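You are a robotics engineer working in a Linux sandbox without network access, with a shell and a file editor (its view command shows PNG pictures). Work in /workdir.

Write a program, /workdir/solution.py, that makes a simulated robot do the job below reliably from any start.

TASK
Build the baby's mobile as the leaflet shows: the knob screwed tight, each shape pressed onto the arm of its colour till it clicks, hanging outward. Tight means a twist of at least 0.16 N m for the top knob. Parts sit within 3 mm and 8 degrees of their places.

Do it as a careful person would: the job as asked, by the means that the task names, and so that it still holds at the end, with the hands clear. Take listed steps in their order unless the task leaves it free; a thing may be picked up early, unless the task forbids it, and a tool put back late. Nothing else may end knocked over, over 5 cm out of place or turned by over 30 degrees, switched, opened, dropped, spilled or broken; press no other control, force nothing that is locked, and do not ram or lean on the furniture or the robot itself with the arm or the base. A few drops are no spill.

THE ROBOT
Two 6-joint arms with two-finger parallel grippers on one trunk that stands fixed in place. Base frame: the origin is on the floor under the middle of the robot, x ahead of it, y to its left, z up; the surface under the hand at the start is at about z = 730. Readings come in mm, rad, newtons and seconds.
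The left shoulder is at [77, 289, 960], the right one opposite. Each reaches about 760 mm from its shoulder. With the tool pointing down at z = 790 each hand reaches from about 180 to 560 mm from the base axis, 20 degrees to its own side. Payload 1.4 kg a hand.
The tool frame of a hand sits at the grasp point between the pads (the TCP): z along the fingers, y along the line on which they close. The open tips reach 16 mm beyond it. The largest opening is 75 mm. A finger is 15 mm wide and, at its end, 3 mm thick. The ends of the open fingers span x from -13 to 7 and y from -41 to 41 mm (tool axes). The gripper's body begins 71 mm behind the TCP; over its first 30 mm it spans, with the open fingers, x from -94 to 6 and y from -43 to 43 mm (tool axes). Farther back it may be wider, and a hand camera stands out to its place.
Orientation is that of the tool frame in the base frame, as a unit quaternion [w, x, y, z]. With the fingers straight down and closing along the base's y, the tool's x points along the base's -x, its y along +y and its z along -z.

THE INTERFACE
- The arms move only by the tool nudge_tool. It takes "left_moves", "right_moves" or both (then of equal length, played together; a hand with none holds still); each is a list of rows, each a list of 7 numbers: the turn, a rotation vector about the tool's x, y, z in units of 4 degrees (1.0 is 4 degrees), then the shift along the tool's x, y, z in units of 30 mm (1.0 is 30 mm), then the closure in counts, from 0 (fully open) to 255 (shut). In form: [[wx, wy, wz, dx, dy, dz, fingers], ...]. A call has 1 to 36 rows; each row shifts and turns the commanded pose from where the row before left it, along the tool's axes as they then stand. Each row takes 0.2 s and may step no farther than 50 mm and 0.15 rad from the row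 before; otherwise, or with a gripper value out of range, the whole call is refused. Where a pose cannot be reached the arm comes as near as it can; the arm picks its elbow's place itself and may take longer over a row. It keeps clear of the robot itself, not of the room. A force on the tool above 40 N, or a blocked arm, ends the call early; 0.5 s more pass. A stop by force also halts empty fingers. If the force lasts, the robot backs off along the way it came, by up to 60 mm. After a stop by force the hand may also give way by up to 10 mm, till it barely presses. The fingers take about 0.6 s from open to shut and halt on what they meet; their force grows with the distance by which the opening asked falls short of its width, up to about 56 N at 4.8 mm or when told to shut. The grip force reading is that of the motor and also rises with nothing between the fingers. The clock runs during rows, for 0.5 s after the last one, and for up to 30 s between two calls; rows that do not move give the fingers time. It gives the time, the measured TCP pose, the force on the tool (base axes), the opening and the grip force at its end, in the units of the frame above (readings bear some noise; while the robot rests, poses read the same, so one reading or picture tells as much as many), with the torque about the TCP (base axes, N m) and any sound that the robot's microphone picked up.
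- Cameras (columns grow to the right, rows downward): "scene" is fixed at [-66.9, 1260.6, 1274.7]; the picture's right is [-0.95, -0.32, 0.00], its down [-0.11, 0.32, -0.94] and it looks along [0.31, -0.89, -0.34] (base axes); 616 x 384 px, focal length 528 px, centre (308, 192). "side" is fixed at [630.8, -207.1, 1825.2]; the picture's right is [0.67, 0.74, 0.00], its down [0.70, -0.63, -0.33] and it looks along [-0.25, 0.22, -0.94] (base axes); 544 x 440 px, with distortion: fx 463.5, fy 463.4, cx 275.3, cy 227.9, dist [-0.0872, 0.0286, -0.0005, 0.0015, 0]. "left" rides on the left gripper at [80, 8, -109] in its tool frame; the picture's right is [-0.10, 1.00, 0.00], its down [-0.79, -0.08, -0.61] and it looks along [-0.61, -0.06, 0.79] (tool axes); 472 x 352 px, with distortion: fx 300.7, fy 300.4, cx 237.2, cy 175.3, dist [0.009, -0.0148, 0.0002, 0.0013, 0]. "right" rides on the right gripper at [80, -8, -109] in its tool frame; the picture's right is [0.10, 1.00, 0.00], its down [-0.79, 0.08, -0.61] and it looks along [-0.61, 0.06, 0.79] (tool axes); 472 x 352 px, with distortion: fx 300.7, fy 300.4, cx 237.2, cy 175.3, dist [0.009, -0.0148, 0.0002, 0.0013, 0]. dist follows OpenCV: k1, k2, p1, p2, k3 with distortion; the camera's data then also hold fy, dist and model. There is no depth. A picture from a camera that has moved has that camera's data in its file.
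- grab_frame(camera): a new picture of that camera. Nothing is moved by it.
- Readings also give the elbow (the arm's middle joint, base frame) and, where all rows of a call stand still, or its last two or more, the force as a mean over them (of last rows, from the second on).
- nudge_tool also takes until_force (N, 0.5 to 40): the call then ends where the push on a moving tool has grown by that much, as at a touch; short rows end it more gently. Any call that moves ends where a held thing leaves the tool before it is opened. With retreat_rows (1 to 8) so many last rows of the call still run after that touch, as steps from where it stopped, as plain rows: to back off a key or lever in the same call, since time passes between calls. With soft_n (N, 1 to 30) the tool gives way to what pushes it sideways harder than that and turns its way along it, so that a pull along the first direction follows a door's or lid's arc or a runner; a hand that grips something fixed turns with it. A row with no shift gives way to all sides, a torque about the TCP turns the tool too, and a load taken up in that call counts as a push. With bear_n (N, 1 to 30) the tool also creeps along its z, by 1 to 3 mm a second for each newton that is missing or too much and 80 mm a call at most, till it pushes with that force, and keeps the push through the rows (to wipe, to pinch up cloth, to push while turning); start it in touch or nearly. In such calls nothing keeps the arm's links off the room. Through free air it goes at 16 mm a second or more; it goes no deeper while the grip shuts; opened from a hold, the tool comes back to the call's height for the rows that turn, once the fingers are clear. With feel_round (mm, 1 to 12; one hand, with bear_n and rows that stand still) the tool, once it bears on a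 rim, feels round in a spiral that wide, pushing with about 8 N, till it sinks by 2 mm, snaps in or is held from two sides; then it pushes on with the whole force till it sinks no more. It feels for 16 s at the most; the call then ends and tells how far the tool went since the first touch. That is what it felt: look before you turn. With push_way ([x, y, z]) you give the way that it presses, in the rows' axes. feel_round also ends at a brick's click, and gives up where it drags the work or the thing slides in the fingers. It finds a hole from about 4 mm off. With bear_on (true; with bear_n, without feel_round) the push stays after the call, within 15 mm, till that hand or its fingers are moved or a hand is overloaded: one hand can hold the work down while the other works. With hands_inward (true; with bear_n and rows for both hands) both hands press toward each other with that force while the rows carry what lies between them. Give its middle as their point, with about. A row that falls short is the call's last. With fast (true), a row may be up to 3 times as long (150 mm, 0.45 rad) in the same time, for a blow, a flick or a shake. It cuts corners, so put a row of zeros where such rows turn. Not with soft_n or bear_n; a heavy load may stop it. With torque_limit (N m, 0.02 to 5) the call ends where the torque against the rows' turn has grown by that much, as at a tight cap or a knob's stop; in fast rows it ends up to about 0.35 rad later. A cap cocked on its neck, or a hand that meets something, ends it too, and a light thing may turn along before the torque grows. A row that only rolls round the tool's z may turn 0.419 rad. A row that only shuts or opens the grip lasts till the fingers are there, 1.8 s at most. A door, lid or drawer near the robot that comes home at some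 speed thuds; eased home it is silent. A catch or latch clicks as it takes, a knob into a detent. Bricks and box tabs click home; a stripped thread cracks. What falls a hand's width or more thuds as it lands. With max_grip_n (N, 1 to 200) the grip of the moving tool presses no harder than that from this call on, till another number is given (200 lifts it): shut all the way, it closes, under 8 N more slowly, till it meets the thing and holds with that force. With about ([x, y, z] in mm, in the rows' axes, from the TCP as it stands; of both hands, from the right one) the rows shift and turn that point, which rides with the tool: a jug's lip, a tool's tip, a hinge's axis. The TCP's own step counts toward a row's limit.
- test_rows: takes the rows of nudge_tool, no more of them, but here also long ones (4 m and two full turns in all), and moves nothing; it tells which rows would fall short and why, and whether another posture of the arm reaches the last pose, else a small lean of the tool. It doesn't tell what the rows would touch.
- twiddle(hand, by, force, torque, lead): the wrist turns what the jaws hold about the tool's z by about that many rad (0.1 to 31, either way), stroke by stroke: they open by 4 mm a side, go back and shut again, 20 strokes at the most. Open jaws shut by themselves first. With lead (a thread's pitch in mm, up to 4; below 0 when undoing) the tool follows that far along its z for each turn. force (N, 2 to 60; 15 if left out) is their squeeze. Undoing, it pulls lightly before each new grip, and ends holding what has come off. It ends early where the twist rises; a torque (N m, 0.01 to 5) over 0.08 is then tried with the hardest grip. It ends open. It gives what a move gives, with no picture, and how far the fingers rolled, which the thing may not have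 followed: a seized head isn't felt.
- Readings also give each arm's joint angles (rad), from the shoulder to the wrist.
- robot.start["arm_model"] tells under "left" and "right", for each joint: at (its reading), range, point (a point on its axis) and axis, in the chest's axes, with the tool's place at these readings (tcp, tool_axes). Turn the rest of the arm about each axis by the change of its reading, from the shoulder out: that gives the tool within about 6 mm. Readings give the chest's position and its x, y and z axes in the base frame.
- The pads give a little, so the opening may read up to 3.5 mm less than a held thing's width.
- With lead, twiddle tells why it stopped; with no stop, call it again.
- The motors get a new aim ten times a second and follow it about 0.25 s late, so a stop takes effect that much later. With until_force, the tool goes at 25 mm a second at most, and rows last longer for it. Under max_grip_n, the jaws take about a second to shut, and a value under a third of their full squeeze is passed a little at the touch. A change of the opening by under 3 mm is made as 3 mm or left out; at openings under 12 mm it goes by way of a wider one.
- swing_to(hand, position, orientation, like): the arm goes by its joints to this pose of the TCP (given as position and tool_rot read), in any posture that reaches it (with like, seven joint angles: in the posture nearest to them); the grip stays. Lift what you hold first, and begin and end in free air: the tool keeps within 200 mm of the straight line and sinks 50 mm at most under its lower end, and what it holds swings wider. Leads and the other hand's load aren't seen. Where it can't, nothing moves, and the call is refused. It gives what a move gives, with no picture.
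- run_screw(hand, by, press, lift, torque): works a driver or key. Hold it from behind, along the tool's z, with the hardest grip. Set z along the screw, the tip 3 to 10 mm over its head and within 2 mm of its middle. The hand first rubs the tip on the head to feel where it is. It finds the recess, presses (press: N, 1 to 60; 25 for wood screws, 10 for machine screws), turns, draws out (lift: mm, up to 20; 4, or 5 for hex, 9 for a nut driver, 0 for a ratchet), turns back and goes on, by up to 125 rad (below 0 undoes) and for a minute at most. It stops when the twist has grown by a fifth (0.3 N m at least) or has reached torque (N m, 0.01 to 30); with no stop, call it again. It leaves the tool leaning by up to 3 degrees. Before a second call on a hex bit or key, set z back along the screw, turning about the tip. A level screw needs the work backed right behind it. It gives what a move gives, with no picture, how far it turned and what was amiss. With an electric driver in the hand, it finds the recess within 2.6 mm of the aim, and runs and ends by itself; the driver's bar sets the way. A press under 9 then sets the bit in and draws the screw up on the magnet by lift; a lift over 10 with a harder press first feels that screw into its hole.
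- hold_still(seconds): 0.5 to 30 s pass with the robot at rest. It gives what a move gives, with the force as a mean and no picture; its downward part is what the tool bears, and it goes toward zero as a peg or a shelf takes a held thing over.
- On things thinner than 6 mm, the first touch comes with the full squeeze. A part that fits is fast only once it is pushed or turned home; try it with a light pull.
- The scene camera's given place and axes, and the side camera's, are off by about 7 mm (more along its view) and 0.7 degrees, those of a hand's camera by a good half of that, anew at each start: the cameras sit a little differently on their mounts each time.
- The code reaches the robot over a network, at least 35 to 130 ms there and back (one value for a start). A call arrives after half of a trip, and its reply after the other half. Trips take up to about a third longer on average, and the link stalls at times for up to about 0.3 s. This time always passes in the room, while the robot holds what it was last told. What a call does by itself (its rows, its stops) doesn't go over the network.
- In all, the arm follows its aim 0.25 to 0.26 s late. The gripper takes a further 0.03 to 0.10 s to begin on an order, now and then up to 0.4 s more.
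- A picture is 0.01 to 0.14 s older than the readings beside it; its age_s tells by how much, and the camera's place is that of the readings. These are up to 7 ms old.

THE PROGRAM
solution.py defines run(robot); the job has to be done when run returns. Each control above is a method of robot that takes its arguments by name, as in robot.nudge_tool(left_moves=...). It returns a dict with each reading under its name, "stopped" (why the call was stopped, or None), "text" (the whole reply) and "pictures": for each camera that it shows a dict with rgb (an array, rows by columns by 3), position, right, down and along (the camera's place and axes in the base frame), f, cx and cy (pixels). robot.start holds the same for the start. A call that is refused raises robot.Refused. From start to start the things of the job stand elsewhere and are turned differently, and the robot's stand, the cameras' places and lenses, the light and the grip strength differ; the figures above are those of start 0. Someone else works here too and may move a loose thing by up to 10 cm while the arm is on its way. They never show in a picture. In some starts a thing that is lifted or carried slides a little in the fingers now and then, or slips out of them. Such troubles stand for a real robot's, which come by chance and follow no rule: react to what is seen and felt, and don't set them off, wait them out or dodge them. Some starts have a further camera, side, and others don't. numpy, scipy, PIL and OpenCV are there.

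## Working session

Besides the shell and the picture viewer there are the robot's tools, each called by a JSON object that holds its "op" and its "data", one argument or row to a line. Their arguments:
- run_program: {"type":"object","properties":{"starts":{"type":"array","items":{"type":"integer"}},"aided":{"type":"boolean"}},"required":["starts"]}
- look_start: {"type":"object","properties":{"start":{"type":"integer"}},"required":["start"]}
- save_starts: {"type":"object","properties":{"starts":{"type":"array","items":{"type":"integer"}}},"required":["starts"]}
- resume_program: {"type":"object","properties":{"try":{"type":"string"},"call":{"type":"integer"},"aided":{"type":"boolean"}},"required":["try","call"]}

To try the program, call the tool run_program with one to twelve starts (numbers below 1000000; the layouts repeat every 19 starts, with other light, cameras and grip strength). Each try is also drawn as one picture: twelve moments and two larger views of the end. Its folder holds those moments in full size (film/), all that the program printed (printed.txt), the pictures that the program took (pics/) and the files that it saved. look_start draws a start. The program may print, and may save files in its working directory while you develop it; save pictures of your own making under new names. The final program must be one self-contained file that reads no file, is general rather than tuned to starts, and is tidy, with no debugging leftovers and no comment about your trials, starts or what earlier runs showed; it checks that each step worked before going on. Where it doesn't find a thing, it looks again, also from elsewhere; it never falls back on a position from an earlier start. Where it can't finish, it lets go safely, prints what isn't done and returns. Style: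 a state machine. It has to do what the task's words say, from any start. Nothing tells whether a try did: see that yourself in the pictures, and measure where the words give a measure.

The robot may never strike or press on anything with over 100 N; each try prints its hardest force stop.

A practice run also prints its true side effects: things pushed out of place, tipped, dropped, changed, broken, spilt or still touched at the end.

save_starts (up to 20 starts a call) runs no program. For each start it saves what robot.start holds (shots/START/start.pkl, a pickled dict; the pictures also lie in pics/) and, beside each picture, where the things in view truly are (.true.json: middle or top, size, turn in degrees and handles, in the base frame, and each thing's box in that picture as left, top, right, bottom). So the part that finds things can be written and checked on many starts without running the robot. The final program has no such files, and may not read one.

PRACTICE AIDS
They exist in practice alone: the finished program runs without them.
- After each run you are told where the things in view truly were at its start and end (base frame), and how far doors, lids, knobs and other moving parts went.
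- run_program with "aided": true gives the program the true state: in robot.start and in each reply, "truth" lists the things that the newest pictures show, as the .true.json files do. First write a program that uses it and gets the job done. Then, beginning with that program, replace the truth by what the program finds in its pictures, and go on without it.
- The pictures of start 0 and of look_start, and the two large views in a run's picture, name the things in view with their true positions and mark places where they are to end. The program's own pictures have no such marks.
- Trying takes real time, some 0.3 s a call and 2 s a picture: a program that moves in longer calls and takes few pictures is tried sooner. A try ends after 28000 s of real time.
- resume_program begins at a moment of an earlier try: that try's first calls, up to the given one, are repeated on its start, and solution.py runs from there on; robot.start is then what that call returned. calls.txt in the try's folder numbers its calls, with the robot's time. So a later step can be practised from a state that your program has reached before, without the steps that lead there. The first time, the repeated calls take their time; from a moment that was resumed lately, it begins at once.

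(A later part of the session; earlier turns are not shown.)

```bash
cd /workdir; cat dev/x2.py; cat dev/r.sh; cat dev/lib.py 2>/dev/null | head -80; ls dev
```

```text
EXP_AT=lambda j:True
def experiment(job):
    R=[]
    for side,q0 in (('left',np.array([.897,.05,1.85,.8,1.888,.564])),('right',np.array([.75,-.05,2.0,.95,1.7,.3]))):
        h=job.hands[side];h.other.travel(PARKED,polite=True);h.travel(q0,polite=True)
        def go(tag,qs,rest=0):
            h.play([tool_pose(side,q) for q in qs],rest=rest)
            R.append((side,tag,h.command.copy(),job.cell.read_pose(side),h.joints.copy()))
        for rep in range(8):
          for name,w,n in (('A',(2,6,6,0,0,0),8),('B',(2,6,6,15,15,15),8),('C',(2,8,4,15,15,15),5),('D',(2,8,-8,-25,25,25),8),('E',(0,0,0,0,0,0),1)):
            d=q0+RANDOM.normal(0,5,6)/1000;w=np.array(w)/1000
            go('pre',[d])
            go('dither '+name,[d+w*(1-i/n)*(-1)**i for i in range(n+1)])
            rows=(1,4)[rep%2]
            go(f'down {name} {rows}',[d+np.eye(6)[1]*0.028*(i+1)/rows for i in range(rows)])
    pickle.dump(R,open('servo.pkl','wb'))
#!/bin/bash
# r.sh script args : run dev script on top of the sources
cd /workdir; f=$1; shift; t=/tmp/t_$(basename $f)_$$.py; cat src/[a-z]_*.py dev/wrap.py dev/dbg.py $f > $t; OMP_NUM_THREADS=1 OPENBLAS_NUM_THREADS=1 python3 $t "$@"
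004_start13.cam
004_start18.cam
004_start3.cam
b1.pkl
b1.py
base0.py
base1.py
c1.py
c2.py
c3.py
cal0.py
cal1.py
cal2.py
colours.pkl
dbg.py
e2.py
e3.py
e4.py
e5.py
g1.py
g2.py
g3.pkl
g3.py
g4.py
geo.py
k5.py
km.pkl
km.py
km2.py
km3.py
m1.py
map.py
p1.py
p2.py
p3.py
p4.py
p5.py
p6.py
plib.py
r.sh
replay.py
servo.py
sh.py
sh1.pkl
sh1.py
sh2.pkl
sh2.py
show.py
st.py
st2.py
surveys.txt
t1.py
t10.py
t11.py
t12.py
t2.py
t3.py
t4.py
t5.py
t6.py
t7.py
t8.py
t9.py
trace.py
two.sh
worlds
wrap.py
x1.py
x2.py
xlib.py
```

```bash
cd /workdir; cat > dev/sv2.py <<'EOF'
import glob,collections
rows=collections.defaultdict(list)
for run in sorted(glob.glob('runs/035_*')):
    R=pickle.load(open(run+'/servo.pkl','rb'))
    for side in SIDES:
        RR=[r for r in R if r[0]==side]
        def loc(T):
            o=unit((T[:3,3]-SHOULDERS[side])*(1,1,0));return np.array([o,np.cross(UP,o),UP])
        E=collections.defaultdict(list);D=collections.defaultdict(list)
        for k,r in enumerate(RR):
            L=loc(r[2]);e=L@(r[3][:3,3]-r[2][:3,3]);qe=(r[4]-arm_joints(side,r[2]))*1000
            E[r[1] if not r[1].startswith('down') else 'down'].append(np.r_[e,qe])
            if r[1].startswith('down'):
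                p=RR[k-1];d=L@(r[3][:3,3]-p[3][:3,3]);dc=L@(r[2][:3,3]-p[2][:3,3]);D[r[1]].append(np.r_[d-dc,(r[4]-p[4])*1000,dc])
        print(run,side)
        for t,v in E.items():
            v=np.array(v);print('  %-10s mean'%t,v.mean(0).round(1),' sd',v.std(0).round(2));rows[t].append(v-v.mean(0))
        for t,v in D.items(): rows[t]+= [np.array(v)]
print()
for t,v in sorted(rows.items()):
    v=np.concatenate(v);print('%-10s'%t,len(v),v.mean(0).round(1),v.std(0).round(2))
EOF
dev/r.sh dev/sv2.py
```

```text
runs/035_start1 left
  pre        mean [ 0.   0.1 -1.3 -0.7  4.1 -0.5  0.6 -0.5  1.2]  sd [1.4  0.89 0.83 1.82 2.53 2.78 5.18 4.85 5.06]
  dither A   mean [-0.5 -0.1 -0.6 -1.1  0.1  1.4  0.6 -2.7  1.4]  sd [1.47 0.81 0.96 1.51 0.94 3.14 4.19 2.91 3.48]
  down       mean [-0.5  0.3  1.  -1.2 -4.5  1.6  0.3 -0.8  1.2]  sd [0.87 0.55 0.58 1.44 2.26 2.09 2.63 2.98 2.93]
  dither B   mean [-0.5  0.3 -0.2 -0.4 -0.8  1.3  0.6  0.8  0.8]  sd [0.98 0.36 0.53 0.68 1.76 2.2  2.32 2.36 2.46]
  dither C   mean [-0.4  0.1 -0.2 -0.7 -0.1  0.4  1.5 -0.4  3.1]  sd [0.72 0.29 0.47 0.48 0.92 1.43 2.25 2.27 2.5 ]
  dither D   mean [ 0.1  0.2 -0.2 -0.8 -0.1  1.  -1.4 -0.2  2.1]  sd [0.44 0.17 0.41 1.06 1.59 1.32 1.26 1.92 1.07]
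  dither E   mean [ 0.2  0.3 -0.9 -0.8  2.9  0.2 -1.   0.6  0.8]  sd [1.11 0.74 0.7  1.1  2.47 3.12 3.57 5.11 3.5 ]
runs/035_start1 right
  pre        mean [ 0.2  0.1 -0.9  0.2  6.4 -2.9  2.2  0.3  3.4]  sd [1.25 0.91 0.63 1.95 2.2  2.45 5.52 4.75 4.32]
  dither A   mean [ 0.5  0.4 -0.1  1.2  3.4 -3.1  1.7  0.9  4.7]  sd [0.59 0.5  0.21 1.35 0.93 1.41 3.4  3.34 2.61]
  down       mean [ 0.1  0.4  0.8  1.2 -2.1 -1.1  1.4  0.4  3.9]  sd [0.66 0.58 0.52 1.5  2.37 1.64 2.4  2.83 2.71]
  dither B   mean [ 0.   0.1  0.1  1.3  2.2 -2.5  2.8  2.1  3.1]  sd [0.41 0.4  0.34 2.15 1.75 1.8  1.75 2.75 2.32]
  dither C   mean [-0.3 -0.1 -0.3  1.1  3.3 -2.3  4.1  3.   4.1]  sd [0.36 0.4  0.22 1.6  1.42 1.75 1.43 2.44 2.55]
  dither D   mean [ 0.6  0.2 -0.1  0.6  3.3 -3.   1.1  0.7  3.6]  sd [0.34 0.28 0.34 1.23 1.25 0.95 1.68 0.91 1.82]
  dither E   mean [ 0.6  0.7 -0.4 -0.1  5.2 -3.6  1.7 -3.   4. ]  sd [0.85 0.79 0.32 1.7  1.55 1.26 3.87 4.07 4.33]
runs/035_start2 left
  pre        mean [-0.2 -0.1 -1.8  0.6  2.8  3.1 -2.3  0.8  2.3]  sd [1.34 0.8  0.87 1.67 3.   3.9  5.82 4.95 4.83]
  dither A   mean [ 0.6 -0.2 -0.  -0.6  0.3  0.1 -2.3 -1.8  2.9]  sd [0.84 0.66 0.62 2.03 1.45 3.32 4.24 4.9  4.43]
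  down       mean [-0.5 -0.1  0.8  0.6 -6.2  4.4 -2.4  0.8  2.2]  sd [0.98 0.69 0.73 1.54 2.86 2.94 3.24 3.22 2.95]
  dither B   mean [-0.2  0.4 -0.3 -0.5 -0.7  1.9 -1.2  1.2  0.4]  sd [0.63 0.61 0.39 1.45 2.08 3.13 2.79 2.86 2.23]
  dither C   mean [-0.   0.1 -0.6 -0.1  0.6  1.5 -1.2  1.1  3.4]  sd [0.74 0.62 0.7  1.94 1.26 2.26 4.19 2.96 1.92]
  dither D   mean [-0.2 -0.2 -0.8  1.  -0.6  3.9 -3.3  1.7  3. ]  sd [0.75 0.49 0.58 1.16 1.84 2.84 2.4  1.53 1.56]
  dither E   mean [-0.7 -0.2 -1.9  1.7  1.6  5.1 -2.4  2.3  2.3]  sd [0.96 0.96 0.74 2.16 2.95 3.06 4.18 3.56 3.61]
runs/035_start2 right
  pre        mean [-0.1 -0.2 -1.7 -0.4  6.9 -0.2  0.3  0.6  1. ]  sd [1.58 1.01 0.77 2.53 2.91 3.22 6.18 4.77 4.85]
  dither A   mean [ 0.3 -0.  -0.7  0.2  3.  -0.4 -1.   0.9  1.4]  sd [0.88 0.67 0.49 1.71 1.69 2.36 3.77 3.37 2.78]
  down       mean [-0.3 -0.1  0.3 -0.  -2.1  0.8  0.4  1.   1.4]  sd [0.83 0.49 0.51 1.86 2.24 2.11 3.4  2.95 2.54]
  dither B   mean [-0.3  0.  -0.6  0.9  1.9  0.6  0.5  1.5  1.2]  sd [0.77 0.33 0.42 1.72 1.72 2.74 2.96 2.3  1.51]
  dither C   mean [-0.6 -0.5 -0.5 -0.2  3.2 -1.2  3.6  2.9  1.4]  sd [0.38 0.34 0.46 2.21 1.54 1.86 1.77 2.85 2.95]
  dither D   mean [ 0.3 -0.1 -0.8  0.   3.9 -0.8 -0.6  1.4  1.9]  sd [0.79 0.21 0.38 0.95 2.69 2.88 2.15 0.74 1.33]
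  dither E   mean [ 0.3  0.2 -1.4 -1.2  5.8 -0.2 -1.6 -2.8  1.4]  sd [1.38 0.87 0.71 1.92 2.44 2.75 4.35 4.26 4.69]
runs/035_start3 left
  pre        mean [-0.3 -0.3 -1.6  0.5  3.7  1.   0.2 -0.5  1.2]  sd [1.3  1.03 0.9  2.15 2.69 3.03 5.93 5.2  4.39]
  dither A   mean [-0.4 -0.5 -0.4  0.1 -0.3  1.   1.  -2.7  2.1]  sd [0.93 0.88 0.68 1.3  1.59 2.54 2.62 3.69 3.61]
  down       mean [-0.8 -0.1  1.1  0.1 -6.3  3.2  0.1 -0.4  1.3]  sd [1.   0.85 0.57 2.02 3.11 2.9  2.48 3.1  3.12]
  dither B   mean [-0.9  0.1 -0.5  0.1 -1.8  3.5  0.2  0.1 -0.8]  sd [0.84 0.41 0.51 0.37 1.32 1.88 1.82 2.55 2.24]
  dither C   mean [-0.7 -0.1 -0.3  1.  -0.8  1.5  1.6  2.   3.5]  sd [0.56 0.39 0.43 1.44 1.39 1.63 0.88 2.26 2.26]
  dither D   mean [-0.1 -0.3  0.1  0.8 -1.5  1.5 -1.2  0.2  1.5]  sd [0.45 0.47 0.46 1.2  1.46 2.79 1.95 2.1  2.07]
  dither E   mean [ 0.  -0.1 -1.   0.5  3.3 -0.3  0.5  0.8  1.1]  sd [1.12 0.57 0.99 1.11 2.5  2.35 4.04 4.51 3.77]
runs/035_start3 right
  pre        mean [-0.2  0.5 -1.3  0.9  4.3  0.7 -0.1 -1.6  1.2]  sd [1.41 1.01 0.74 2.3  2.26 3.2  5.18 5.44 4.75]
  dither A   mean [-0.3  0.6 -0.4  0.8  0.5  1.1 -0.2 -1.6  2.3]  sd [1.34 0.59 0.51 2.24 1.44 2.74 4.14 4.14 3.64]
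  down       mean [-0.3  0.4  0.6  0.3 -4.2  1.8 -0.7 -1.4  0.7]  sd [0.93 0.79 0.58 1.92 2.75 1.93 3.02 2.95 2.7 ]
  dither B   mean [ 0.1  0.2 -0.3  0.4  1.   0.4 -1.1 -0.7  0.5]  sd [0.68 0.41 0.4  1.53 1.87 2.33 2.44 2.39 2.36]
  dither C   mean [-1.  -0.1 -0.4 -0.3 -0.3  1.6  2.2 -0.2 -0.6]  sd [0.52 0.42 0.31 1.25 2.25 1.49 1.77 2.88 1.69]
  dither D   mean [ 0.3  0.3 -0.4  0.7  0.7  0.8 -2.2 -0.6  1.2]  sd [0.51 0.4  0.28 1.25 1.71 1.64 1.59 1.59 1.17]
  dither E   mean [ 0.3  0.9 -1.2  0.9  4.3  0.5 -1.9 -3.8  1.4]  sd [0.71 1.04 0.76 2.83 2.26 3.06 3.64 4.3  4.79]

dither A   48 [ 0. -0.  0. -0.  0. -0. -0.  0. -0.] [1.05 0.7  0.62 1.72 1.37 2.66 3.77 3.78 3.48]
dither B   48 [ 0.  0.  0. -0. -0.  0. -0. -0.  0.] [0.74 0.43 0.44 1.45 1.76 2.39 2.39 2.54 2.21]
dither C   48 [-0.  0.  0.  0. -0.  0. -0.  0. -0.] [0.57 0.42 0.46 1.58 1.52 1.76 2.3  2.63 2.35]
dither D   48 [ 0.  0.  0.  0.  0. -0. -0. -0. -0.] [0.57 0.36 0.42 1.15 1.81 2.22 1.88 1.55 1.55]
dither E   48 [-0. -0.  0. -0.  0.  0.  0.  0.  0.] [1.04 0.84 0.73 1.9  2.4  2.68 3.95 4.33 4.14]
down       240 [ 0. -0.  0. -0.  0.  0. -0.  0.  0.] [0.89 0.67 0.59 1.73 2.62 2.32 2.89 3.01 2.83]
down A 1   24 [-0.4 -0.   1.2  0.6 22.3  1.5  0.1  0.2  0.4 -0.2 -0.  -8.2] [0.7  0.62 0.57 2.18 3.19 3.02 1.63 1.37 1.3  0.34 0.04 1.12]
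down A 4   24 [-0.4 -0.1  1.1 -1.  22.7  1.7 -0.3 -1.  -0.8 -0.2 -0.  -8.2] [0.88 0.73 0.79 2.75 3.41 4.29 2.32 1.96 1.59 0.34 0.04 1.12]
down B 1   24 [ 0.1 -0.   1.2  1.  24.3 -0.3  0.1  0.3  0.4 -0.2 -0.  -8.2] [0.38 0.6  0.69 1.63 2.45 1.55 1.33 1.38 1.07 0.32 0.05 1.16]
down B 4   24 [-0.7 -0.1  0.8 -0.7 22.7  2.7  0.1 -0.7 -0.  -0.2 -0.  -8.2] [0.83 0.45 0.68 1.98 3.27 4.17 2.04 1.48 1.23 0.36 0.03 1.12]
down C 1   24 [-0.1  0.1  1.3 -0.5 22.7  0.8 -0.4 -0.1 -0.4 -0.2 -0.  -8.2] [0.36 0.52 0.63 1.74 2.78 2.13 1.45 1.27 1.38 0.35 0.04 1.11]
down C 4   24 [-0.3 -0.   0.9  0.5 23.2  1.7 -0.5 -0.4 -0.4 -0.2 -0.  -8.2] [0.44 0.53 0.71 1.79 3.03 1.46 1.27 1.59 1.44 0.33 0.04 1.13]
down D 1   24 [-0.1  0.   1.3 -0.3 22.5  0.9 -0.3  0.   0.1 -0.2 -0.  -8.2] [0.51 0.38 0.68 1.46 2.76 2.28 1.89 1.25 1.35 0.32 0.05 1.1 ]
down D 4   24 [-0.3  0.2  1.  -0.  23.7  0.9  0.2 -0.1 -0.  -0.2 -0.  -8.2] [0.74 0.5  0.75 1.78 3.66 3.03 1.1  1.51 1.66 0.32 0.04 1.1 ]
down E 1   24 [-0.4  0.2  2.3  0.4 18.6  1.8 -0.1  0.4 -0.6 -0.2 -0.  -8.2] [0.56 0.48 0.9  1.97 3.34 2.15 1.59 1.67 1.51 0.32 0.04 1.11]
down E 4   24 [-0.3  0.1  1.7 -0.7 20.3  1.9 -0.8 -0.6 -0.8 -0.2 -0.  -8.2] [0.65 0.71 0.9  2.36 3.66 3.06 1.63 2.01 1.74 0.34 0.04 1.15]
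pre        240 [-0.  0. -0.  0.  0. -0.  0.  0. -0.] [1.39 0.95 0.79 2.09 2.61 3.13 5.65 5.   4.71]
```

```bash
cd /workdir
python3 - <<'EOF'
import re
p='src/g_move.py';s=open(p).read()
old=s[s.index('    def play(self'):s.index('    def resync(self')]
new='''    def command_for(self, joints):
        return tool_pose(self.side, np.clip(joints, LOWEST - 0.02, HIGHEST + 0.02))

    def play(self, poses, pace=45.0, rest=1, **options):
        """Sends the command straight from pose to pose, by some mm a row at most, and lets it rest for some rows."""
        command, rows = self.command, []
        for pose in poses or [command]:
            change, start = between(command, pose), command
            count = int(max(norm(change[:3]), 320 * norm(change[3:])) / pace) + 1
            for k in range(1, count + 1):
                step = (between(command, start @ untwist(change * k / count)) / ROW_GRAIN).round() * ROW_GRAIN
                rows.append([*(step[3:] / (4 * DEGREE)).tolist(), *(step[:3] / 30).tolist(), self.closure])
                command = command @ untwist(step)
        rows += [[0] * 6 + [self.closure]] * rest
        for first in range(0, len(rows), 36):
            reply = self.cell.robot.nudge_tool(**{self.side + "_moves": rows[first:first + 36]}, **options)
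            self.cell.take(reply)
            trouble = reply["stopped"] or next((reply[key] for key in reply if "out of reach" in key), None)
            if trouble:
                self.command, self.astray = self.cell.read_pose(self.side), True
                raise Setback(f"the {self.side} hand was stopped: {trouble}")
        self.command = command

'''
s=s.replace(old,new)
old=s[s.index('        poses = []\n        for start, end in zip(path'):s.index('    def give(self')]
new='''        poses = []
        for start, end in zip(path, path[1:]):
            parts = np.linspace(0, 1, int(max(2, LEVERS @ np.abs(end - start) / pace)) + 1)[1:]
            eased = 0.5 * parts + 0.25 * (1 - np.cos(np.pi * parts))
            poses += [self.command_for(start + (end - start) * part) for part in eased]
        self.play(poses, rest=2)
        self.learn()

    def line(self, pose, pace=12.0, free=True):
        """Goes straight to a true pose; free tells that nothing will be touched there."""
        self.play([self.command_for(self.aim(self.reach(pose), self.joints))], pace)
        if free:
            self.learn()

'''
s=s.replace(old,new)
old=s[s.index('    def push(self'):s.index('    def withdraw(self')]
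new='''    def push(self, pose, force, point, pace=3.0):
        """Gives the command with which the tool, held up at this true pose, pushes with a force at one of its points."""
        joints = self.reach(pose)
        self.heading = np.zeros(6)
        self.play([self.command_for(joints + self.droop + self.give(joints, force, point))], pace, rest=2)

    def sweep(self, poses, force=np.zeros(3), fast=False):
        """Goes through some true poses without a stop, pushing with a force."""
        path = [self.joints] + [self.reach(pose) for pose in poses]
        commands = [self.command_for(self.aim(end, start) + self.give(end, force)) for start, end in zip(path, path[1:])]
        self.play(commands, 135 if fast else 45, rest=2, fast=fast)

    def miss(self, pose, point):
        """How far a point of the tool frame is from where a true pose has it."""
        return carried(pose, np.asarray(point, float)) - carried(self.pose, np.asarray(point, float))

    def settle(self, pose, point, within, tries):
        """Shakes the joints free of their friction and corrects the command, till a point of the tool is in place."""
        self.heading = np.zeros(6)
        for attempt in range(tries):
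            joints = self.reach(pose) + self.droop
            self.play([self.command_for(joints + SHAKE * (-1) ** k * (1 - k / 8)) for k in range(9)], rest=0)
            self.learn(0.4 if attempt else 0.7)
            log('   settle', self.miss(pose, point))
            if norm(self.miss(pose, point) * (1, 1, 0.4)) < within:
                break

    def shove(self, way, point):
        """Shifts a point of the tool frame by the first three joints alone, as the wrist's friction would lead it astray."""
        points, axes, tool = self.world.chain(self.side, self.joints)
        change = np.linalg.solve(np.cross(axes[:3], carried(tool, point) - points[:3]).T, way)
        self.play([self.command_for(arm_joints(self.side, self.command) + np.append(change, np.zeros(3)))])

'''
s=s.replace(old,new)
s=s.replace("ROW_GRAIN = np","SHAKE = np.array([2, 8, -8, -25, 25, 25]) / 1000\nROW_GRAIN = np")
s=s.replace('''    def sight(self):
        return Sight(self.world, self.side, self.cell.robot.grab_frame(camera=self.side)["pictures"][self.side])
''','''    def sight(self):
        reply = self.cell.listen(self.cell.robot.grab_frame(camera=self.side))
        return Sight(self.world, self.side, reply["pictures"][self.side])
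''')
s=s.replace('''    def take(self, reply):
        self.reply = reply
        self.sounds += [str(reply["heard"])] if reply.get("heard") else []
        for side in SIDES:
            self.world.read(side, arm_joints(side, self.read_pose(side)), max(0.0, reply[side + "_opening"]))
        return reply
''','''    def listen(self, reply):
        self.clicked |= any(word in str(reply.get("heard")) for word in ("snap", "click"))
        return reply

    def take(self, reply):
        self.reply = self.listen(reply)
        for side in SIDES:
            self.world.read(side, arm_joints(side, self.read_pose(side)), max(0.0, reply[side + "_opening"]))
''')
s=s.replace("self.robot, self.world, self.sounds = robot, World(), []","self.robot, self.world, self.clicked = robot, World(), False")
open(p,'w').write(s)
EOF
./lg 033_start1 'PICK foot' 170 | head -150
```

```text
[73 128s] == PICK foot real 133 cpu 24 left cost 0.3 w 44 [305. 45.] lean 10/10
[81 145s] at grasp [-0.21 -0.26 -1.34] [-2.9 4.1 1.5]
[82 147s] gripped 44.8 44.4
[84 149s] lifted 44.8 [-0.03 -0.01 -1.09 -0.24 -0.17 -1.66]
[84 149s] == CARRY foot real 151 cpu 26
[86 154s] == LAY foot real 157 cpu 26 left cost 0.1 w 44 [305. 45.] lean 10/10
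[89 158s] down [-2.14 1.53 -0.95 0. 0.01 0.01] [ 0.5 0.2 -0.7]
[92 162s] == CHOOSE foot real 167 cpu 27
[92 162s] == LOCATE knob real 167 cpu 27
[95 168s] == CHOOSE knob real 171 cpu 27
[95 168s] == PICK mast real 172 cpu 28 right cost 1.5 w 23 seat lean 30/60
[103 189s] at grasp [-0.22 0.35 -1.05] [-1.9 -0.8 2.8]
[104 191s] gripped 21.8 23.2
[106 193s] lifted 21.8 [ 0.18 0.25 0.74 -0.36 -0.43 -0.29]
[106 193s] == CARRY mast real 191 cpu 29
[108 199s] == SLIDE_ON mast real 199 cpu 30
[108 199s] vantage [0.16 0. 2.1 1. 0.99 0.74]
[121 214s] align [-1.57 0. -0.47] [-0.01 -0.17 33.04 -0.11 -0.18 0.39] 0.36349243430040024
[122 217s] push [-1.82 -5.35 27.71 -0.84 0.28 -0. ] [-0.71 -1.82 6.24]
[123 218s] push [-4.31 -2.58 27. -0.36 0.84 0.38] [-0.6 -3.21 9.97]
[124 220s] push [-2.49 -1.37 25.23 -0.24 0.38 0.04] [ 0.09 -1.34 6.04]
[125 221s] push [-2.26 -0.23 24.18 0.09 0.4 0.13] [0.37 0.4 4.32]
[126 222s] push [-1.57 0.1 16.73 0.11 0.12 0.09] [-0.67 0.4 2.64]
[127 224s] push [-1.83 0.03 9.02 0. 0.09 0.2 ] [0.35 0.83 2.72]
[128 226s] push [-1.44 -0.13 1.34 -0.09 0.11 0.23] [0.67 1.02 3.08]
[129 227s] push [-0.77 -0.28 0.84 0.07 -0.03 0.12] [0.35 1.06 3.08]
[130 228s] push [-0.85 -0.33 0.74 0.07 -0.03 0.12] [0.52 0.93 3.25]
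[130 228s] == RELEASE mast real 233 cpu 32
[135 233s] seated [-0.15 -0.24 0.29 0.05 -0.06 0.21]
[135 233s] == CHOOSE mast real 241 cpu 33
[135 233s] == PICK disc real 242 cpu 34 left cost 0.8 w 52 seat lean 19/20
[142 245s] at grasp [ 0.17 -0.27 0.15] [-6.8 1.3 2.5]
[143 246s] gripped 49.2 52
[145 248s] lifted 49.2 [-1.3 0.41 -0.23 0.52 0.31 0.65]
[145 248s] == CARRY disc real 256 cpu 34
[148 261s] == SLIDE_ON disc real 273 cpu 35
[149 263s] vantage [ 0.47 -0.35 1.89 1.02 0.99 0.59]
[160 276s] align [0.01 0.53 0.17] [ 0.27 -0.07 39.41 -0.17 -0.06 0.04] 0.18201941843434294
[161 279s] push [-3.19 0.58 34.51 -0.03 0.87 -0.13] [-0.29 0.41 0.99]
[162 280s] push [-4.09 1.08 30.71 0.03 1.12 0.03] [ 0.2 -0.05 1.42]
[163 282s] push [-4.52 0.64 26.6 0.06 1.1 -0.12] [0.34 0.39 2.09]
[164 283s] push [-4.49 1.25 22.21 0.05 1. 0.03] [-0.1 0.27 1.54]
[164 283s] == RELEASE disc real 303 cpu 37
[169 287s] seated [-0.02 -0.12 0.2 0.25 0.57 0.14]
[169 287s] == CHOOSE disc real 309 cpu 38
[169 287s] == PICK yellow/blue arm real 310 cpu 39 left cost 1.1 w 18 seat lean 10/10
[176 301s] at grasp [ 0.44 0.49 -0.16] [-5.7 0.7 2.2]
[177 303s] gripped 16.9 17.8
[179 304s] lifted 16.9 [ 0.85 0.01 1.15 0.25 -0.51 -0.12]
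[179 304s] == CARRY yellow/blue arm real 325 cpu 40
[182 316s] == SLIDE_ON yellow/blue arm real 339 cpu 41
[182 316s] vantage [ 0.2 -0.08 1.88 1.13 0.62 0.49]
[195 331s] align [ 0.94 -1.28 1.23] [ 1.94 1. 30.52 0.21 -0.14 0.33] 0.1612311330943768
[201 336s] align [-0.26 0.23 -0.72] [-0.21 0. 31.92 0.53 0.25 0.36] 0.16232046123892704
[202 339s] push [ 3.47 -0.58 26.62 0.03 -0.69 -0. ] [ 0.05 -0.01 1.14]
[203 341s] push [ 4.23 -0.91 23.57 0.06 -0.79 0.01] [-0.07 -0.3 1.22]
[204 342s] push [ 4.21 -0.52 20.97 0.06 -0.79 0.01] [-0.25 0.42 1.41]
[205 344s] push [ 4.2 -0.37 17.38 0.06 -0.79 0.02] [-0.03 0.42 1.42]
[206 345s] push [ 4.57 -0.7 13.49 0.06 -0.79 0.02] [-0.03 0. 1.36]
[206 345s] == RELEASE yellow/blue arm real 376 cpu 44
[211 349s] seated [0.04 0.02 0.2 0.22 0.15 0.09]
[211 349s] == CHOOSE yellow/blue arm real 383 cpu 46
[211 349s] == PICK pink/teal arm real 384 cpu 47 left cost 1.1 w 32 seat lean 20/20
[220 364s] at grasp [ 0.17 -0.73 0.22] [ 0.4 -1.3 1.6]
[221 366s] gripped 30.7 32.4
[223 368s] lifted 30.7 [-0.6 0.35 -0.36 0.17 -0.09 -0.01]
[223 368s] == CARRY pink/teal arm real 399 cpu 48
[226 378s] == SLIDE_ON pink/teal arm real 413 cpu 49
[226 378s] vantage [0.21 0.02 1.92 1.02 0.54 0.31]
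[238 393s] align [ 0.56 -0.52 0.33] [ 1.57 -0.59 20.73 -0.24 -0.23 -0.18] 0.139694534653174
[242 396s] align [ 0.41 0.4 -0.03] [ 0.97 -0.04 21.62 0.01 -0.22 -0.04] 0.1322454806505531
[246 399s] align [ 0.27 -0.37 0.36] [-0.51 -0.39 21.29 -0.06 -0.28 0.26] 0.13211582116242088
[247 402s] push [ 1.07 -3.47 15.86 -0.99 -0.39 -0.04] [ 0.7 -0.57 1.53]
[248 404s] push [ 1.68 -4.63 12.06 -1.15 -0.44 -0.01] [ 1.33 -0.61 1.73]
[249 405s] push [ 1.28 -3.98 7.87 -0.99 -0.39 -0.02] [0.51 0.02 1.77]
[250 406s] push [ 1.63 -3.91 3.76 -0.99 -0.39 -0.02] [0.69 0.3 1.68]
[250 406s] == RELEASE pink/teal arm real 458 cpu 53
[255 410s] seated [-0. -0.44 -0.54 0.75 -0.04 0.04]
[255 410s] == CHOOSE pink/teal arm real 465 cpu 54
[255 410s] == PICK orange/purple arm real 466 cpu 54 left cost 1.2 w 18 seat lean 10/10
[262 423s] at grasp [ 0.75 0.16 -0.12] [-4.4 1.3 1. ]
[263 425s] gripped 16.7 17.8
[265 427s] lifted 16.7 [-0.99 0.17 0.22 0.78 0.73 -0.1 ]
[265 427s] == CARRY orange/purple arm real 480 cpu 56
[268 438s] == SLIDE_ON orange/purple arm real 496 cpu 57
[268 438s] vantage [1.61 0.01 1.78 1.07 2.49 1.3 ]
[276 452s] align [ 0.07 -0.34 -0.16] [ 0.41 -0.45 11.05 -0.23 0.27 0.21] 0.11462009732189302
[277 455s] push [-1.96 -2.17 5.63 -0.62 0.67 0.27] [ 2.01 -1.74 1.4 ]
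[278 457s] push [-1.85 -1.94 2.15 -0.62 0.51 0.27] [ 1.12 -0.81 1.3 ]
[279 458s] push [ 0.51 -0.29 -0.62 -0.04 0.11 0.07] [ 2.13 -1.76 4.68]
[279 458s] == RELEASE orange/purple arm real 528 cpu 60
[284 462s] seated [-0.04 -0.51 -0.07 0.4 -0.03 0.35]
[284 462s] == CHOOSE orange/purple arm real 540 cpu 61
[284 462s] == PICK knob real 541 cpu 62 left cost 1.0 w 29 seat lean 30/30
[292 477s] at grasp [-0.52 -0.08 -0.21] [ 4. -2.3 -0.7]
[293 479s] gripped 27.8 29.2
[295 481s] lifted 27.8 [ 0.57 -0.17 0.89 0.54 0.03 0.43]
[295 481s] == CARRY knob real 558 cpu 64
[298 494s] == START_THREAD knob real 578 cpu 65
[298 494s] vantage [ 0.3 -0.33 2.09 0.82 0.73 0.63]
[307 506s] align [ 0.02 -0.05 0.39] [-1.06 -0.44 7.48 0.27 -0.05 -0.17] 0.17304481846764713
[310 508s] align [ 0.21 -0.01 -0.19] [-0.55 -0.2 7.28 0.24 0.08 -0.51] 0.16685703712865624
[311 512s] push [-0.87 0.45 4.36 0.21 0.09 -0.4 ] [ 1.46 -1.97 5.1 ]
[312 513s] push [ 0.67 -1.59 3.78 -0.55 -0.45 -0.3 ] [ 0.79 -2.02 8.05]
[313 514s] push [ 0.83 -1.8 3.77 -0.48 -0.48 -0.16] [ 0.98 -1.34 6.09]
[320 519s] align [ 1.25 -1.84 2.12] [-0.19 1.17 5.95 0.43 0.04 -0.04] 0.158688746133854
[326 525s] align [-0.25 0.6 -0.68] [ 0.59 -0.52 8.25 0.18 -0.15 -0.03] 0.15192295262860356
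[332 530s] align [ 1.16 -0.97 -0.39] [-0.11 1.41 7.89 0.13 -0.16 -0.07] 0.158870753232587
[338 536s] align [0.65 0.07 0.07] [-0.56 0.52 7.92 0.14 -0.2 -0.24] 0.15332073973368388
[344 541s] align [-0.76 1.81 -0.98] [ 0.44 -1.95 8.6 0.01 -0.22 -0.28] 0.1497006409956704
[345 544s] push [-0.79 2.98 2.44 0.97 0.27 0.17] [ 0.61 -0.86 1.63]
[346 546s] push [-0.11 1.79 0.43 0.59 0.08 0.33] [ 0.57 -1.87 6.13]
[348 552s] == RELEASE knob real 694 cpu 74
[353 556s] seated [-0.28 -0.09 0.06 0.17 -0.49 0. ]
[353 556s] == CHOOSE knob real 704 cpu 76
[353 556s] == TURN knob real 704 cpu 76
[357 570s] vantage [ 0.24 -0.38 2.04 1. 0.72 0.35]
[361 580s] knob grip 28.6
[362 585s] stroke 22 [0.22 0.22 3.69] [-0.07, -0.05, 0.06]
[366 588s] turned 0.7727884272342322 knob [ -0.25 -0.13 204.96] foot [303.99 46.49 739.17] ('knob', [300, 50, 968], -97.0, 0) ('foot', [300, 50, 760], -90.0, 0)
[370 597s] knob grip 28.6
[371 602s] stroke 22 [ 1.32 -1.26 4.19] [-0.05, -0.07, 0.09]
[375 605s] turned -0.43494125933405314 knob [ -0.11 -0.07 204.51] foot [303.86 45.97 739.18] ('knob', [300, 50, 967], 106.0, 0) ('foot', [300, 50, 760], -90.0, 0)
[378 613s] knob grip 27.8
[379 619s] stroke 22 [ 1.62 -1.42 4.29] [-0.04, -0.05, 0.06]
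[383 621s] turned 0.8131931748874877 knob [ 0.02 -0.04 204.02] foot [303.85 46.13 739.18] ('knob', [300, 50, 967], -51.0, 0) ('foot', [300, 50, 760], -90.0, 0)
[386 629s] knob grip 28.6
[387 635s] stroke 23 [-0.67 1.18 3.09] [0.01, -0.11, 0.07]
[391 638s] turned -0.48572442781367187 knob [ -0.06 -0.03 203.43] foot [303.64 45.98 739.18] ('knob', [300, 50, 966], 146.0, 0) ('foot', [300, 50, 760], -90.0, 0)
[397 649s] knob grip 28.2
[398 655s] stroke 23 [ 1.62 -1.47 6.47] [-0.03, -0.08, 0.06]
[402 657s] turned -0.11298009922359853 knob [ -0.02 -0.04 202.86] foot [303.49 45.92 739.17] ('knob', [300, 50, 966], -20.0, 0) ('foot', [300, 50, 760], -90.0, 0)
[406 666s] knob grip 28.7
[407 672s] stroke 23 [-2.2 2.75 0.75] [-0.03, -0.12, 0.08]
[411 675s] turned 0.17585050090840326 knob [ -0.03 -0.04 202.29] foot [303.47 45.69 739.17] ('knob', [300, 50, 965], 176.0, 0) ('foot', [300, 50, 760], -90.0, 0)
[415 684s] knob grip 28.1
[416 690s] stroke 23 [-2.56 4.26 -0.23] [-0.1, -0.12, 0.08]
[420 692s] turned -0.47655973110174443 knob [ -0.03 -0.03 201.8 ] foot [303.36 45.91 739.16] ('knob', [300, 50, 965], 11.0, 0) ('foot', [300, 50, 760], -90.0, 0)
[424 702s] knob grip 28.6
[425 707s] stroke 23 [ 1.05 -1.25 5.8 ] [0.0, 0.01, 0.05]
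[429 710s] turned 1.0620757181765086 knob [ -0.01 -0.03 201.17] foot [303.71 46. 739.16] ('knob', [300, 50, 964], -154.0, 0) ('foot', [300, 50, 760], -90.0, 0)
[434 721s] knob grip 28.2
[435 726s] stroke 23 [-2.7 3.07 4.21] [-0.02, -0.04, 0.09]
[439 729s] turned -0.38220784241288186 knob [ 0. -0.03 200.48] foot [303.79 45.91 739.16] ('knob', [300, 50, 963], 41.0, 0) ('foot', [300, 50, 760], -90.0, 0)
[443 738s] knob grip 28.4
[444 744s] stroke 23 [-2.16 1.97 5. ] [-0.07, -0.04, 0.09]
[448 747s] turned 0.08522692565058065 knob [ -0.01 -0.02 199.85] foot [303.75 46.11 739.15] ('knob', [300, 50, 963], -123.0, 0) ('foot', [300, 50, 760], -90.0, 0)
[454 758s] knob grip 28.6
[455 764s] stroke 23 [-2.88 3.29 1.67] [-0.05, -0.09, 0.05]
[459 767s] turned -0.46603515330605205 knob [ -0.02 -0.03 199.37] foot [304.04 46.07 739.15] ('knob', [300, 50, 962], 72.0, 0) ('foot', [300, 50, 760], -90.0, 0)
```

```bash
cd /workdir; python3 - <<'EOF'
p='src/i_job.py';s=open(p).read()
old=s[s.index('    def align(self'):s.index('    # -- Ending')]
new='''    def watch_seat(self):
        seat, ends = self.plan.goal.seat, (self.over_goal(0), self.over_goal(0) @ shift(z=-BACK_OFF))
        self.watch(carried(self.goal_pose(), seat.entry * UP), avoid=[self.weakest()[0]], through=(self.part, seat.parent),
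                   others=[self.hand.reach(end) for end in ends])

    def check_fit(self, jolt):
        """Looks at the part and its seat with both cameras, after a touch that may have shifted both by this much."""
        pivot = adjoint(inverse(self.world.value[self.part]) @ shift(z=8))[:, 4] * 3 * DEGREE
        self.world.loosen(self.part, jolt ** 2 * (spread(0.5, 0.5, 0.5, 0.5) + np.outer(pivot, pivot)))
        if self.part != "mast":
            self.world.loosen("mast", jolt ** 2 * 4 * WOBBLE)
        self.check_load()
        self.hand.other.look()
        log('fit', self.misfit() * (1, 1, 1, 57, 57, 57), '%.2f' % self.weakest()[1], self.hand.force, 'mast', twist(self.world.pose('mast'))[:2], self.world.pose('mast')[:2, 2] * 57)

    def align(self, height, aside):
        """Holds the part over its seat, and corrects its place by both cameras."""
        hand = self.hand
        hand.line(frame(aside) @ self.over_goal(height), 6)
        for attempt in range(5):
            hand.settle(frame(aside) @ self.over_goal(height), self.mouth(), 0.6, 4)
            if attempt and self.weakest()[1] > 0.5:
                self.watch_seat()
            self.check_fit(0.2)
            miss = norm(hand.miss(frame(aside) @ self.over_goal(height), self.mouth())[:2])
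            if max(miss - 0.2, self.weakest()[1]) < 0.5 + 0.1 * attempt and norm(self.misfit()[3:]) < 1.5 * DEGREE:
                return

    def guide_on(self, depth, pecks):
        """Lowers the part by some depth onto the guide of its seat. While it lands on top of it, tries again."""
        hand, goal = self.hand, self.plan.goal
        self.watch_seat()
        hand.other.look()
        hand.settle(self.over_goal(goal.rise - 5), self.mouth(), 1.2, 3)
        self.check_fit(0.2)
        for peck in range(pecks):
            self.align(goal.seat.entry + HOVER, RANDOM.normal(0, min(0.08 * peck, 0.6), 3) * (1, 1, 0))
            drop = self.misfit()[2] - goal.seat.entry + depth + 1.5
            hand.shove(-drop * UP, self.mouth())
            log('peck', peck, self.misfit() * (1, 1, 1, 57, 57, 57), hand.force)
            self.check_fit(1)
            if self.misfit()[2] < goal.seat.entry - 0.55 * depth and norm(self.misfit()[:2]) < 3:
                return
            hand.shove(drop * UP, self.mouth())
        self.give_up_grasp("it doesn't go onto its seat")

    def give_up_grasp(self, why):
        self.shunned[self.part].append(self.plan)
        self.plan = self.plan._replace(firm=False)
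        raise Setback(why)

    def slide_on(self):
        """The mast is pushed down to the bottom of its socket; the disc and the arms slide home once they are guided."""
        hand, entry = self.hand, self.plan.goal.seat.entry
        self.guide_on(6, 6)
        lowest = 0 if self.part == "mast" else max(0, entry - 14)
        hand.line(self.over_goal(lowest), 4, free=False)
        for newtons in (3, 5, 5, 8, 8, 8):
            log('slid', self.misfit() * (1, 1, 1, 57, 57, 57), hand.force)
            if self.misfit()[2] < lowest + 2:
                return State.RELEASE
            hand.push(self.over_goal(max(lowest, self.misfit()[2] - 4)), -newtons * UP, self.mouth())
            self.check_fit(0.5)
        if self.part == "mast":
            self.give_up_grasp("it sticks in its socket")
        return State.RELEASE

    def start_thread(self):
        """Lowers the knob onto its stud, and gives it a first stroke."""
        hand = self.hand
        self.guide_on(4.5, 14)
        hand.sweep(stroke_from(self.world, hand.side, self.goal_pose(), self.over_goal(0))[:17], -3 * UP)
        return State.RELEASE

    def click_on(self):
        """Lowers a shape's cap over its pin, and presses ever harder till it clicks.

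        The push leans toward the foot, which then cannot tip. The hand follows the pin as the mast yields in its socket.
        """
        hand = self.hand
        self.upright = self.inspected = self.cell.clicked = False
        self.guide_on(6.5, 8)
        way = self.goal_pose()[:3, :3] @ (-0.25, 0, -1)
        for newtons in (4, 7, 10, 13, 16, 19, 23, 27):
            if self.cell.clicked:
                break
            if self.misfit()[2] > 7 or norm(self.misfit()[:2]) > 3.5:
                raise Setback("it has come off its pin")
            hand.push(self.over_goal(min(3, self.misfit()[2])), newtons * way, self.mouth(), 2)
            log('press', newtons, self.cell.clicked, full('foot'), full('mast'))
            self.check_fit(1)
        if not self.cell.clicked:
            raise Setback("it doesn't click")
        return State.RELEASE

    def release(self):
        """Lets go of a part on its seat, and checks that it sits there."""
        world, name, hand, seat = self.world, self.part, self.hand, self.plan.goal.seat
        height = self.misfit()[2]
        hand.push(hand.pose if name == "knob" else self.over_goal(max(0, height)), 0 * UP, self.mouth())
        self.let_go()
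        world.add(name, seat.parent, seat.pose, spread(0.2, 1 + max(0, height) / 2, 0.7, 2))
        world.loosen("mast", 4 * WOBBLE)
        hand.line(hand.pose @ shift(z=-BACK_OFF))
        sights = hand.look(), hand.other.look()
        log('seated', self.misfit() * (1, 1, 1, 57, 57, 57), world.pose('mast')[:2, 2] * 57)
        if not any(name in sight.matches for sight in sights):
            self.view(world.middle(name), (200, 340))
        if not world.best_view[name]:
            world.forget(name)
            raise Setback("it doesn't show on its seat")
        return State.CHOOSE

    def turn(self):
        """Turns the knob clockwise till the mobile has turned along as far as is wanted.

        The foot slips on the felt only at a twist well above the one that makes the knob tight, the more so as the hand
        bears down on it. Each stroke also sets the mast upright.
        """
        world = self.world
        side, grasp = plan_stroke(world)
        hand = self.hand = self.hands[side]
        start = world.pose("knob") @ grasp
        hand.open(52)
        hand.travel(hand.reach(start @ shift(z=-BACK_OFF / 2)))
        hand.look()
        stroke = stroke_from(world, side, world.pose("knob"), start)
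        self.watch(world.middle("knob") - 20 * UP, 0.6, (320, 430), through=PARTS, others=[hand.reach(tool) for tool in stroke[::6]])
        hand.other.look()
        for _ in range(30):
            start[:3, 3] = carried(world.pose("knob"), 12 * UP) - 8 * start[:3, 2]
            hand.line(start, 8)
            hand.settle(start, (0, 0, 8), 1.3, 3)
            axis = world.pose("foot")
            upright = frame(np.append(axis[:2, 3] - world.pose("knob")[:2, 3], 0)) @ start
            stroke = stroke_from(world, side, axis, upright)
            if len(stroke) < 6:
                raise Setback("the hand can't turn the knob from here")
            stroke = stroke[:round(self.turn_left / STROKE_STEP) + 2 if self.tight else None]
            hand.grip(KNOB_GRIP)
            log('knob grip', hand.opening, self.cell.reply[side + '_finger_force'])
            if not 22 < hand.opening < 33:
                raise Setback("the knob isn't between the fingers")
            hand.sweep(stroke, -3 * UP)
            log('stroke', len(stroke), hand.force, self.cell.reply[side + '_wrist_torque'])
            hand.push(stroke[-1], 0 * UP, (0, 0, 8))
            hand.open(52)
            self.follow_stroke(STROKE_STEP * (len(stroke) - 1))
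            if self.turn_left < 8:
                hand.line(hand.pose @ shift(z=-BACK_OFF / 2))
                hand.look()
                self.upright = True
                return State.CHOOSE
            hand.sweep([*stroke[::-3], stroke[0]], fast=True)
        raise Setback("the knob doesn't get tight")

    def follow_stroke(self, degrees):
        """Sees how far the knob has come down in a stroke, and how far the mobile has turned along."""
        world = self.world
        world.value["knob"] = shift(z=max(STACK_TOP, world.value["knob"][2, 3] - THREAD_PITCH * degrees / 360))
        world.loosen("knob", spread(0, 0.4, 0.2, 0))
        world.loosen("mast", WOBBLE)
        before, sights = yaw_of(world.pose("mast")), [hand.sight() for hand in (self.hand.other, self.hand)]
        if all(sight.find_yaw() is None for sight in sights):
            raise Setback("the mobile's arms don't show")
        for sight in sights:
            sight.study()
        turn = (before - yaw_of(world.pose("mast")) + 30) % 360 - 30
        log('turned %.0f of %.0f' % (turn, degrees), 'knob', world.value['knob'][:3, 3], 'foot', world.pose('foot')[:3, 3], world.pose('mast')[:2, 2] * 57, full('knob'), full('foot'))
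        if turn > 12 and world.value["knob"][2, 3] < STACK_TOP + 1.5:
            self.tight = True
        if self.tight:
            self.turn_left -= turn

'''
s=s.replace(old,new)
s=s.replace("THREAD_PITCH = 1.25\n","THREAD_PITCH = 1.25\nKNOB_GRIP = 44  # N: the fingers slip on the knob before its thread comes to harm\nHOVER = 3.5  # how far over its guide a part is aligned\n")
s=s.replace('''        hand.settle(self.grasp_pose() @ shift(z=-20), point, 1.0, 1.5, 3)
        tool = self.grasp_pose()
        hand.line(shift(z=1) @ tool, 8)
        error = hand.settle(tool, point, 0.9, 2.0, 3)
        log('at grasp', error, hand.force)
        if norm(error) > 4.5:
            raise Setback("the fingers don't get round it")
''','''        hand.settle(self.grasp_pose() @ shift(z=-20), point, 1.2, 3)
        tool = self.grasp_pose()
        hand.line(shift(z=1) @ tool, 8, free=False)
        for _ in range(3):
            log('near grasp', hand.miss(tool, point))
            if norm(hand.miss(tool, point)) > 1.2:
                hand.shove(hand.miss(tool, point), point)
        log('at grasp', hand.miss(tool, point), hand.force)
        if norm(hand.miss(tool, point)) > 4.5:
            raise Setback("the fingers don't get round it")
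''')
s=s.replace("hand.settle(self.over_goal(6), within=2, degrees=1.5, tries=3)","hand.settle(self.over_goal(6), self.mouth(), 2, 2)")
open(p,'w').write(s)
EOF
cat > dev/x3.py <<'EOF'
def prelude(j):
    j.cell.clicked=False;j.setbacks.clear()
EOF
grep -n "==" runs/033_start1/log.txt | sed -n '30,60p' | cut -c1-150; ./mk.py -r 033_start1 531 dev/x3.py
```

```text
70:[95 168s] == CHOOSE knob real 171 cpu 27
71:[95 168s] == PICK mast real 172 cpu 28 right cost 1.5 w 23 seat lean 30/60
78:[106 193s] == CARRY mast real 191 cpu 29
80:[108 199s] == SLIDE_ON mast real 199 cpu 30
95:[130 228s] == RELEASE mast real 233 cpu 32
99:[135 233s] == CHOOSE mast real 241 cpu 33
100:[135 233s] == PICK disc real 242 cpu 34 left cost 0.8 w 52 seat lean 19/20
107:[145 248s] == CARRY disc real 256 cpu 34
109:[148 261s] == SLIDE_ON disc real 273 cpu 35
119:[164 283s] == RELEASE disc real 303 cpu 37
123:[169 287s] == CHOOSE disc real 309 cpu 38
124:[169 287s] == PICK yellow/blue arm real 310 cpu 39 left cost 1.1 w 18 seat lean 10/10
131:[179 304s] == CARRY yellow/blue arm real 325 cpu 40
133:[182 316s] == SLIDE_ON yellow/blue arm real 339 cpu 41
147:[206 345s] == RELEASE yellow/blue arm real 376 cpu 44
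151:[211 349s] == CHOOSE yellow/blue arm real 383 cpu 46
152:[211 349s] == PICK pink/teal arm real 384 cpu 47 left cost 1.1 w 32 seat lean 20/20
159:[223 368s] == CARRY pink/teal arm real 399 cpu 48
161:[226 378s] == SLIDE_ON pink/teal arm real 413 cpu 49
177:[250 406s] == RELEASE pink/teal arm real 458 cpu 53
181:[255 410s] == CHOOSE pink/teal arm real 465 cpu 54
182:[255 410s] == PICK orange/purple arm real 466 cpu 54 left cost 1.2 w 18 seat lean 10/10
189:[265 427s] == CARRY orange/purple arm real 480 cpu 56
191:[268 438s] == SLIDE_ON orange/purple arm real 496 cpu 57
200:[279 458s] == RELEASE orange/purple arm real 528 cpu 60
204:[284 462s] == CHOOSE orange/purple arm real 540 cpu 61
205:[284 462s] == PICK knob real 541 cpu 62 left cost 1.0 w 29 seat lean 30/30
212:[295 481s] == CARRY knob real 558 cpu 64
214:[298 494s] == START_THREAD knob real 578 cpu 65
243:[348 552s] == RELEASE knob real 694 cpu 74
247:[353 556s] == CHOOSE knob real 704 cpu 76
resume runs/033_start1 531
```

{"op": "resume_program", "data": {
  "try": "runs/033_start1",
  "call": 531,
  "aided": true
}}

```text
start 1: the program ran to its end; ended at 916 s after 0 calls; force stops 0; side effects: none; picture: runs/036_start1/film.png
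truly, at the start (base frame, mm): weighted foot middle [438.0, 8.0, 760.0], turned -85.0 degrees; mobile mast middle [317.0, 2.0, 749.0], turned 95.0 degrees; hub disc middle [568.0, 239.0, 743.0], turned -95.0 degrees; yellow and blue arm middle [470.0, 290.0, 748.0], turned -91.0 degrees; pink and teal arm middle [340.0, 292.0, 748.0], turned -91.0 degrees; orange and purple arm middle [405.0, 291.0, 748.0], turned 89.0 degrees; top knob middle [573.0, 16.0, 751.0], turned 159.0 degrees; yellow hanging star middle [577.0, -229.0, 741.0], turned -11.0 degrees; blue hanging cloud middle [373.0, -383.0, 799.0], turned -1.0 degrees; pink hanging heart middle [286.0, -241.0, 744.0], turned -174.0 degrees; teal hanging fish middle [503.0, -385.0, 800.0], turned -1.0 degrees; orange hanging sun middle [338.0, -460.0, 740.0], turned 141.0 degrees; purple hanging moon middle [445.0, -276.0, 755.0], turned -27.0 degrees; green project board middle [417.0, 1.0, 782.0], turned -91.0 degrees
truly, at the end (base frame, mm): weighted foot middle [302.0, 48.0, 760.0], turned -153.0 degrees; mobile mast middle [302.0, 48.0, 856.0], turned 22.0 degrees; hub disc middle [303.0, 49.0, 915.0], turned 141.0 degrees; yellow and blue arm middle [303.0, 49.0, 929.0], turned 82.0 degrees; pink and teal arm middle [303.0, 49.0, 938.0], turned 141.0 degrees; orange and purple arm middle [303.0, 49.0, 948.0], turned -159.0 degrees; top knob middle [302.0, 48.0, 961.0], turned 61.0 degrees; yellow hanging star middle [577.0, -229.0, 741.0], turned -11.0 degrees; blue hanging cloud middle [373.0, -383.0, 799.0], turned -1.0 degrees; pink hanging heart middle [286.0, -241.0, 744.0], turned -174.0 degrees; teal hanging fish middle [503.0, -385.0, 800.0], turned -1.0 degrees; orange hanging sun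 middle [338.0, -460.0, 740.0], turned 141.0 degrees; purple hanging moon middle [445.0, -276.0, 755.0], turned -27.0 degrees; green project board middle [417.0, 1.0, 782.0], turned -91.0 degrees
[531 0s] Traceback (most recent call last):
  File "solution.py", line 2496, in run
    job=loads(base64.b64decode(RESUME[1]));job.cell.take(robot.start)
                                           ~~~~~~~~~~~~~^^^^^^^^^^^^^
  File "solution.py", line 1637, in take
    self.reply = self.listen(reply)
                 ~~~~~~~~~~~^^^^^^^
  File "solution.py", line 1633, in listen
    self.clicked |= any(word in str(reply.get("heard")) for word in ("snap", "click"))
    ^^^^^^^^^^^^
AttributeError: 'Cell' object has no attribute 'clicked'

calls 531 clock 0 real 0 cpu 1
```

```bash
cd /workdir; cat > mk.py <<'EOF'
#!/usr/bin/env python3
"""mk.py [-r RUN CALL]... [exp.py] : builds a development solution.py"""
import sys,glob,pickle,base64
a=sys.argv[1:];s=''.join(open(f).read().rstrip('\n')+'\n\n\n' for f in sorted(glob.glob('src/[a-z]_*.py')))+open('dev/wrap.py').read()
while a and a[0]=='-r':
    run=glob.glob(f'runs/{a[1]}')[0];c=pickle.load(open(run+'/cks.pkl','rb'));n=int(a[2]);n=max(k for k in c if k<=n);a=a[3:]
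    s+=f'RESUME.append(({n},{base64.b64encode(c[n])!r}))\n';print('resume',run,n)
for f in a: s+=open(f).read()
open('solution.py','w').write(s);compile(s,'solution.py','exec')
EOF
python3 - <<'EOF'
p='dev/wrap.py';s=open(p).read()
s=s.replace('''    DEV=Dev(robot,RESUME[0] if RESUME else 0);cks={}
    try:
        if RESUME:
            job=loads(base64.b64decode(RESUME[1]));job.cell.take(robot.start)
''','''    DEV=Dev(robot);cks={}
    try:
        if RESUME and robot.start['clock']>1:
            js=[(n,loads(base64.b64decode(b))) for n,b in RESUME]
            DEV.n,job=min(js,key=lambda e:sum(norm(np.array(e[1].cell.reply[s+'_position'])-robot.start.get(s+'_position',0)) for s in SIDES)+abs(e[1].cell.reply['clock']-robot.start['clock'])/20)
            job.cell.clicked=False;job.cell.take(robot.start)
''').replace("RESUME=None","RESUME=[]")
open(p,'w').write(s)
EOF
./mk.py -r 033_start1 531 -r 033_start2 636 dev/x3.py
```

```text
resume runs/033_start1 531
resume runs/033_start2 636
```

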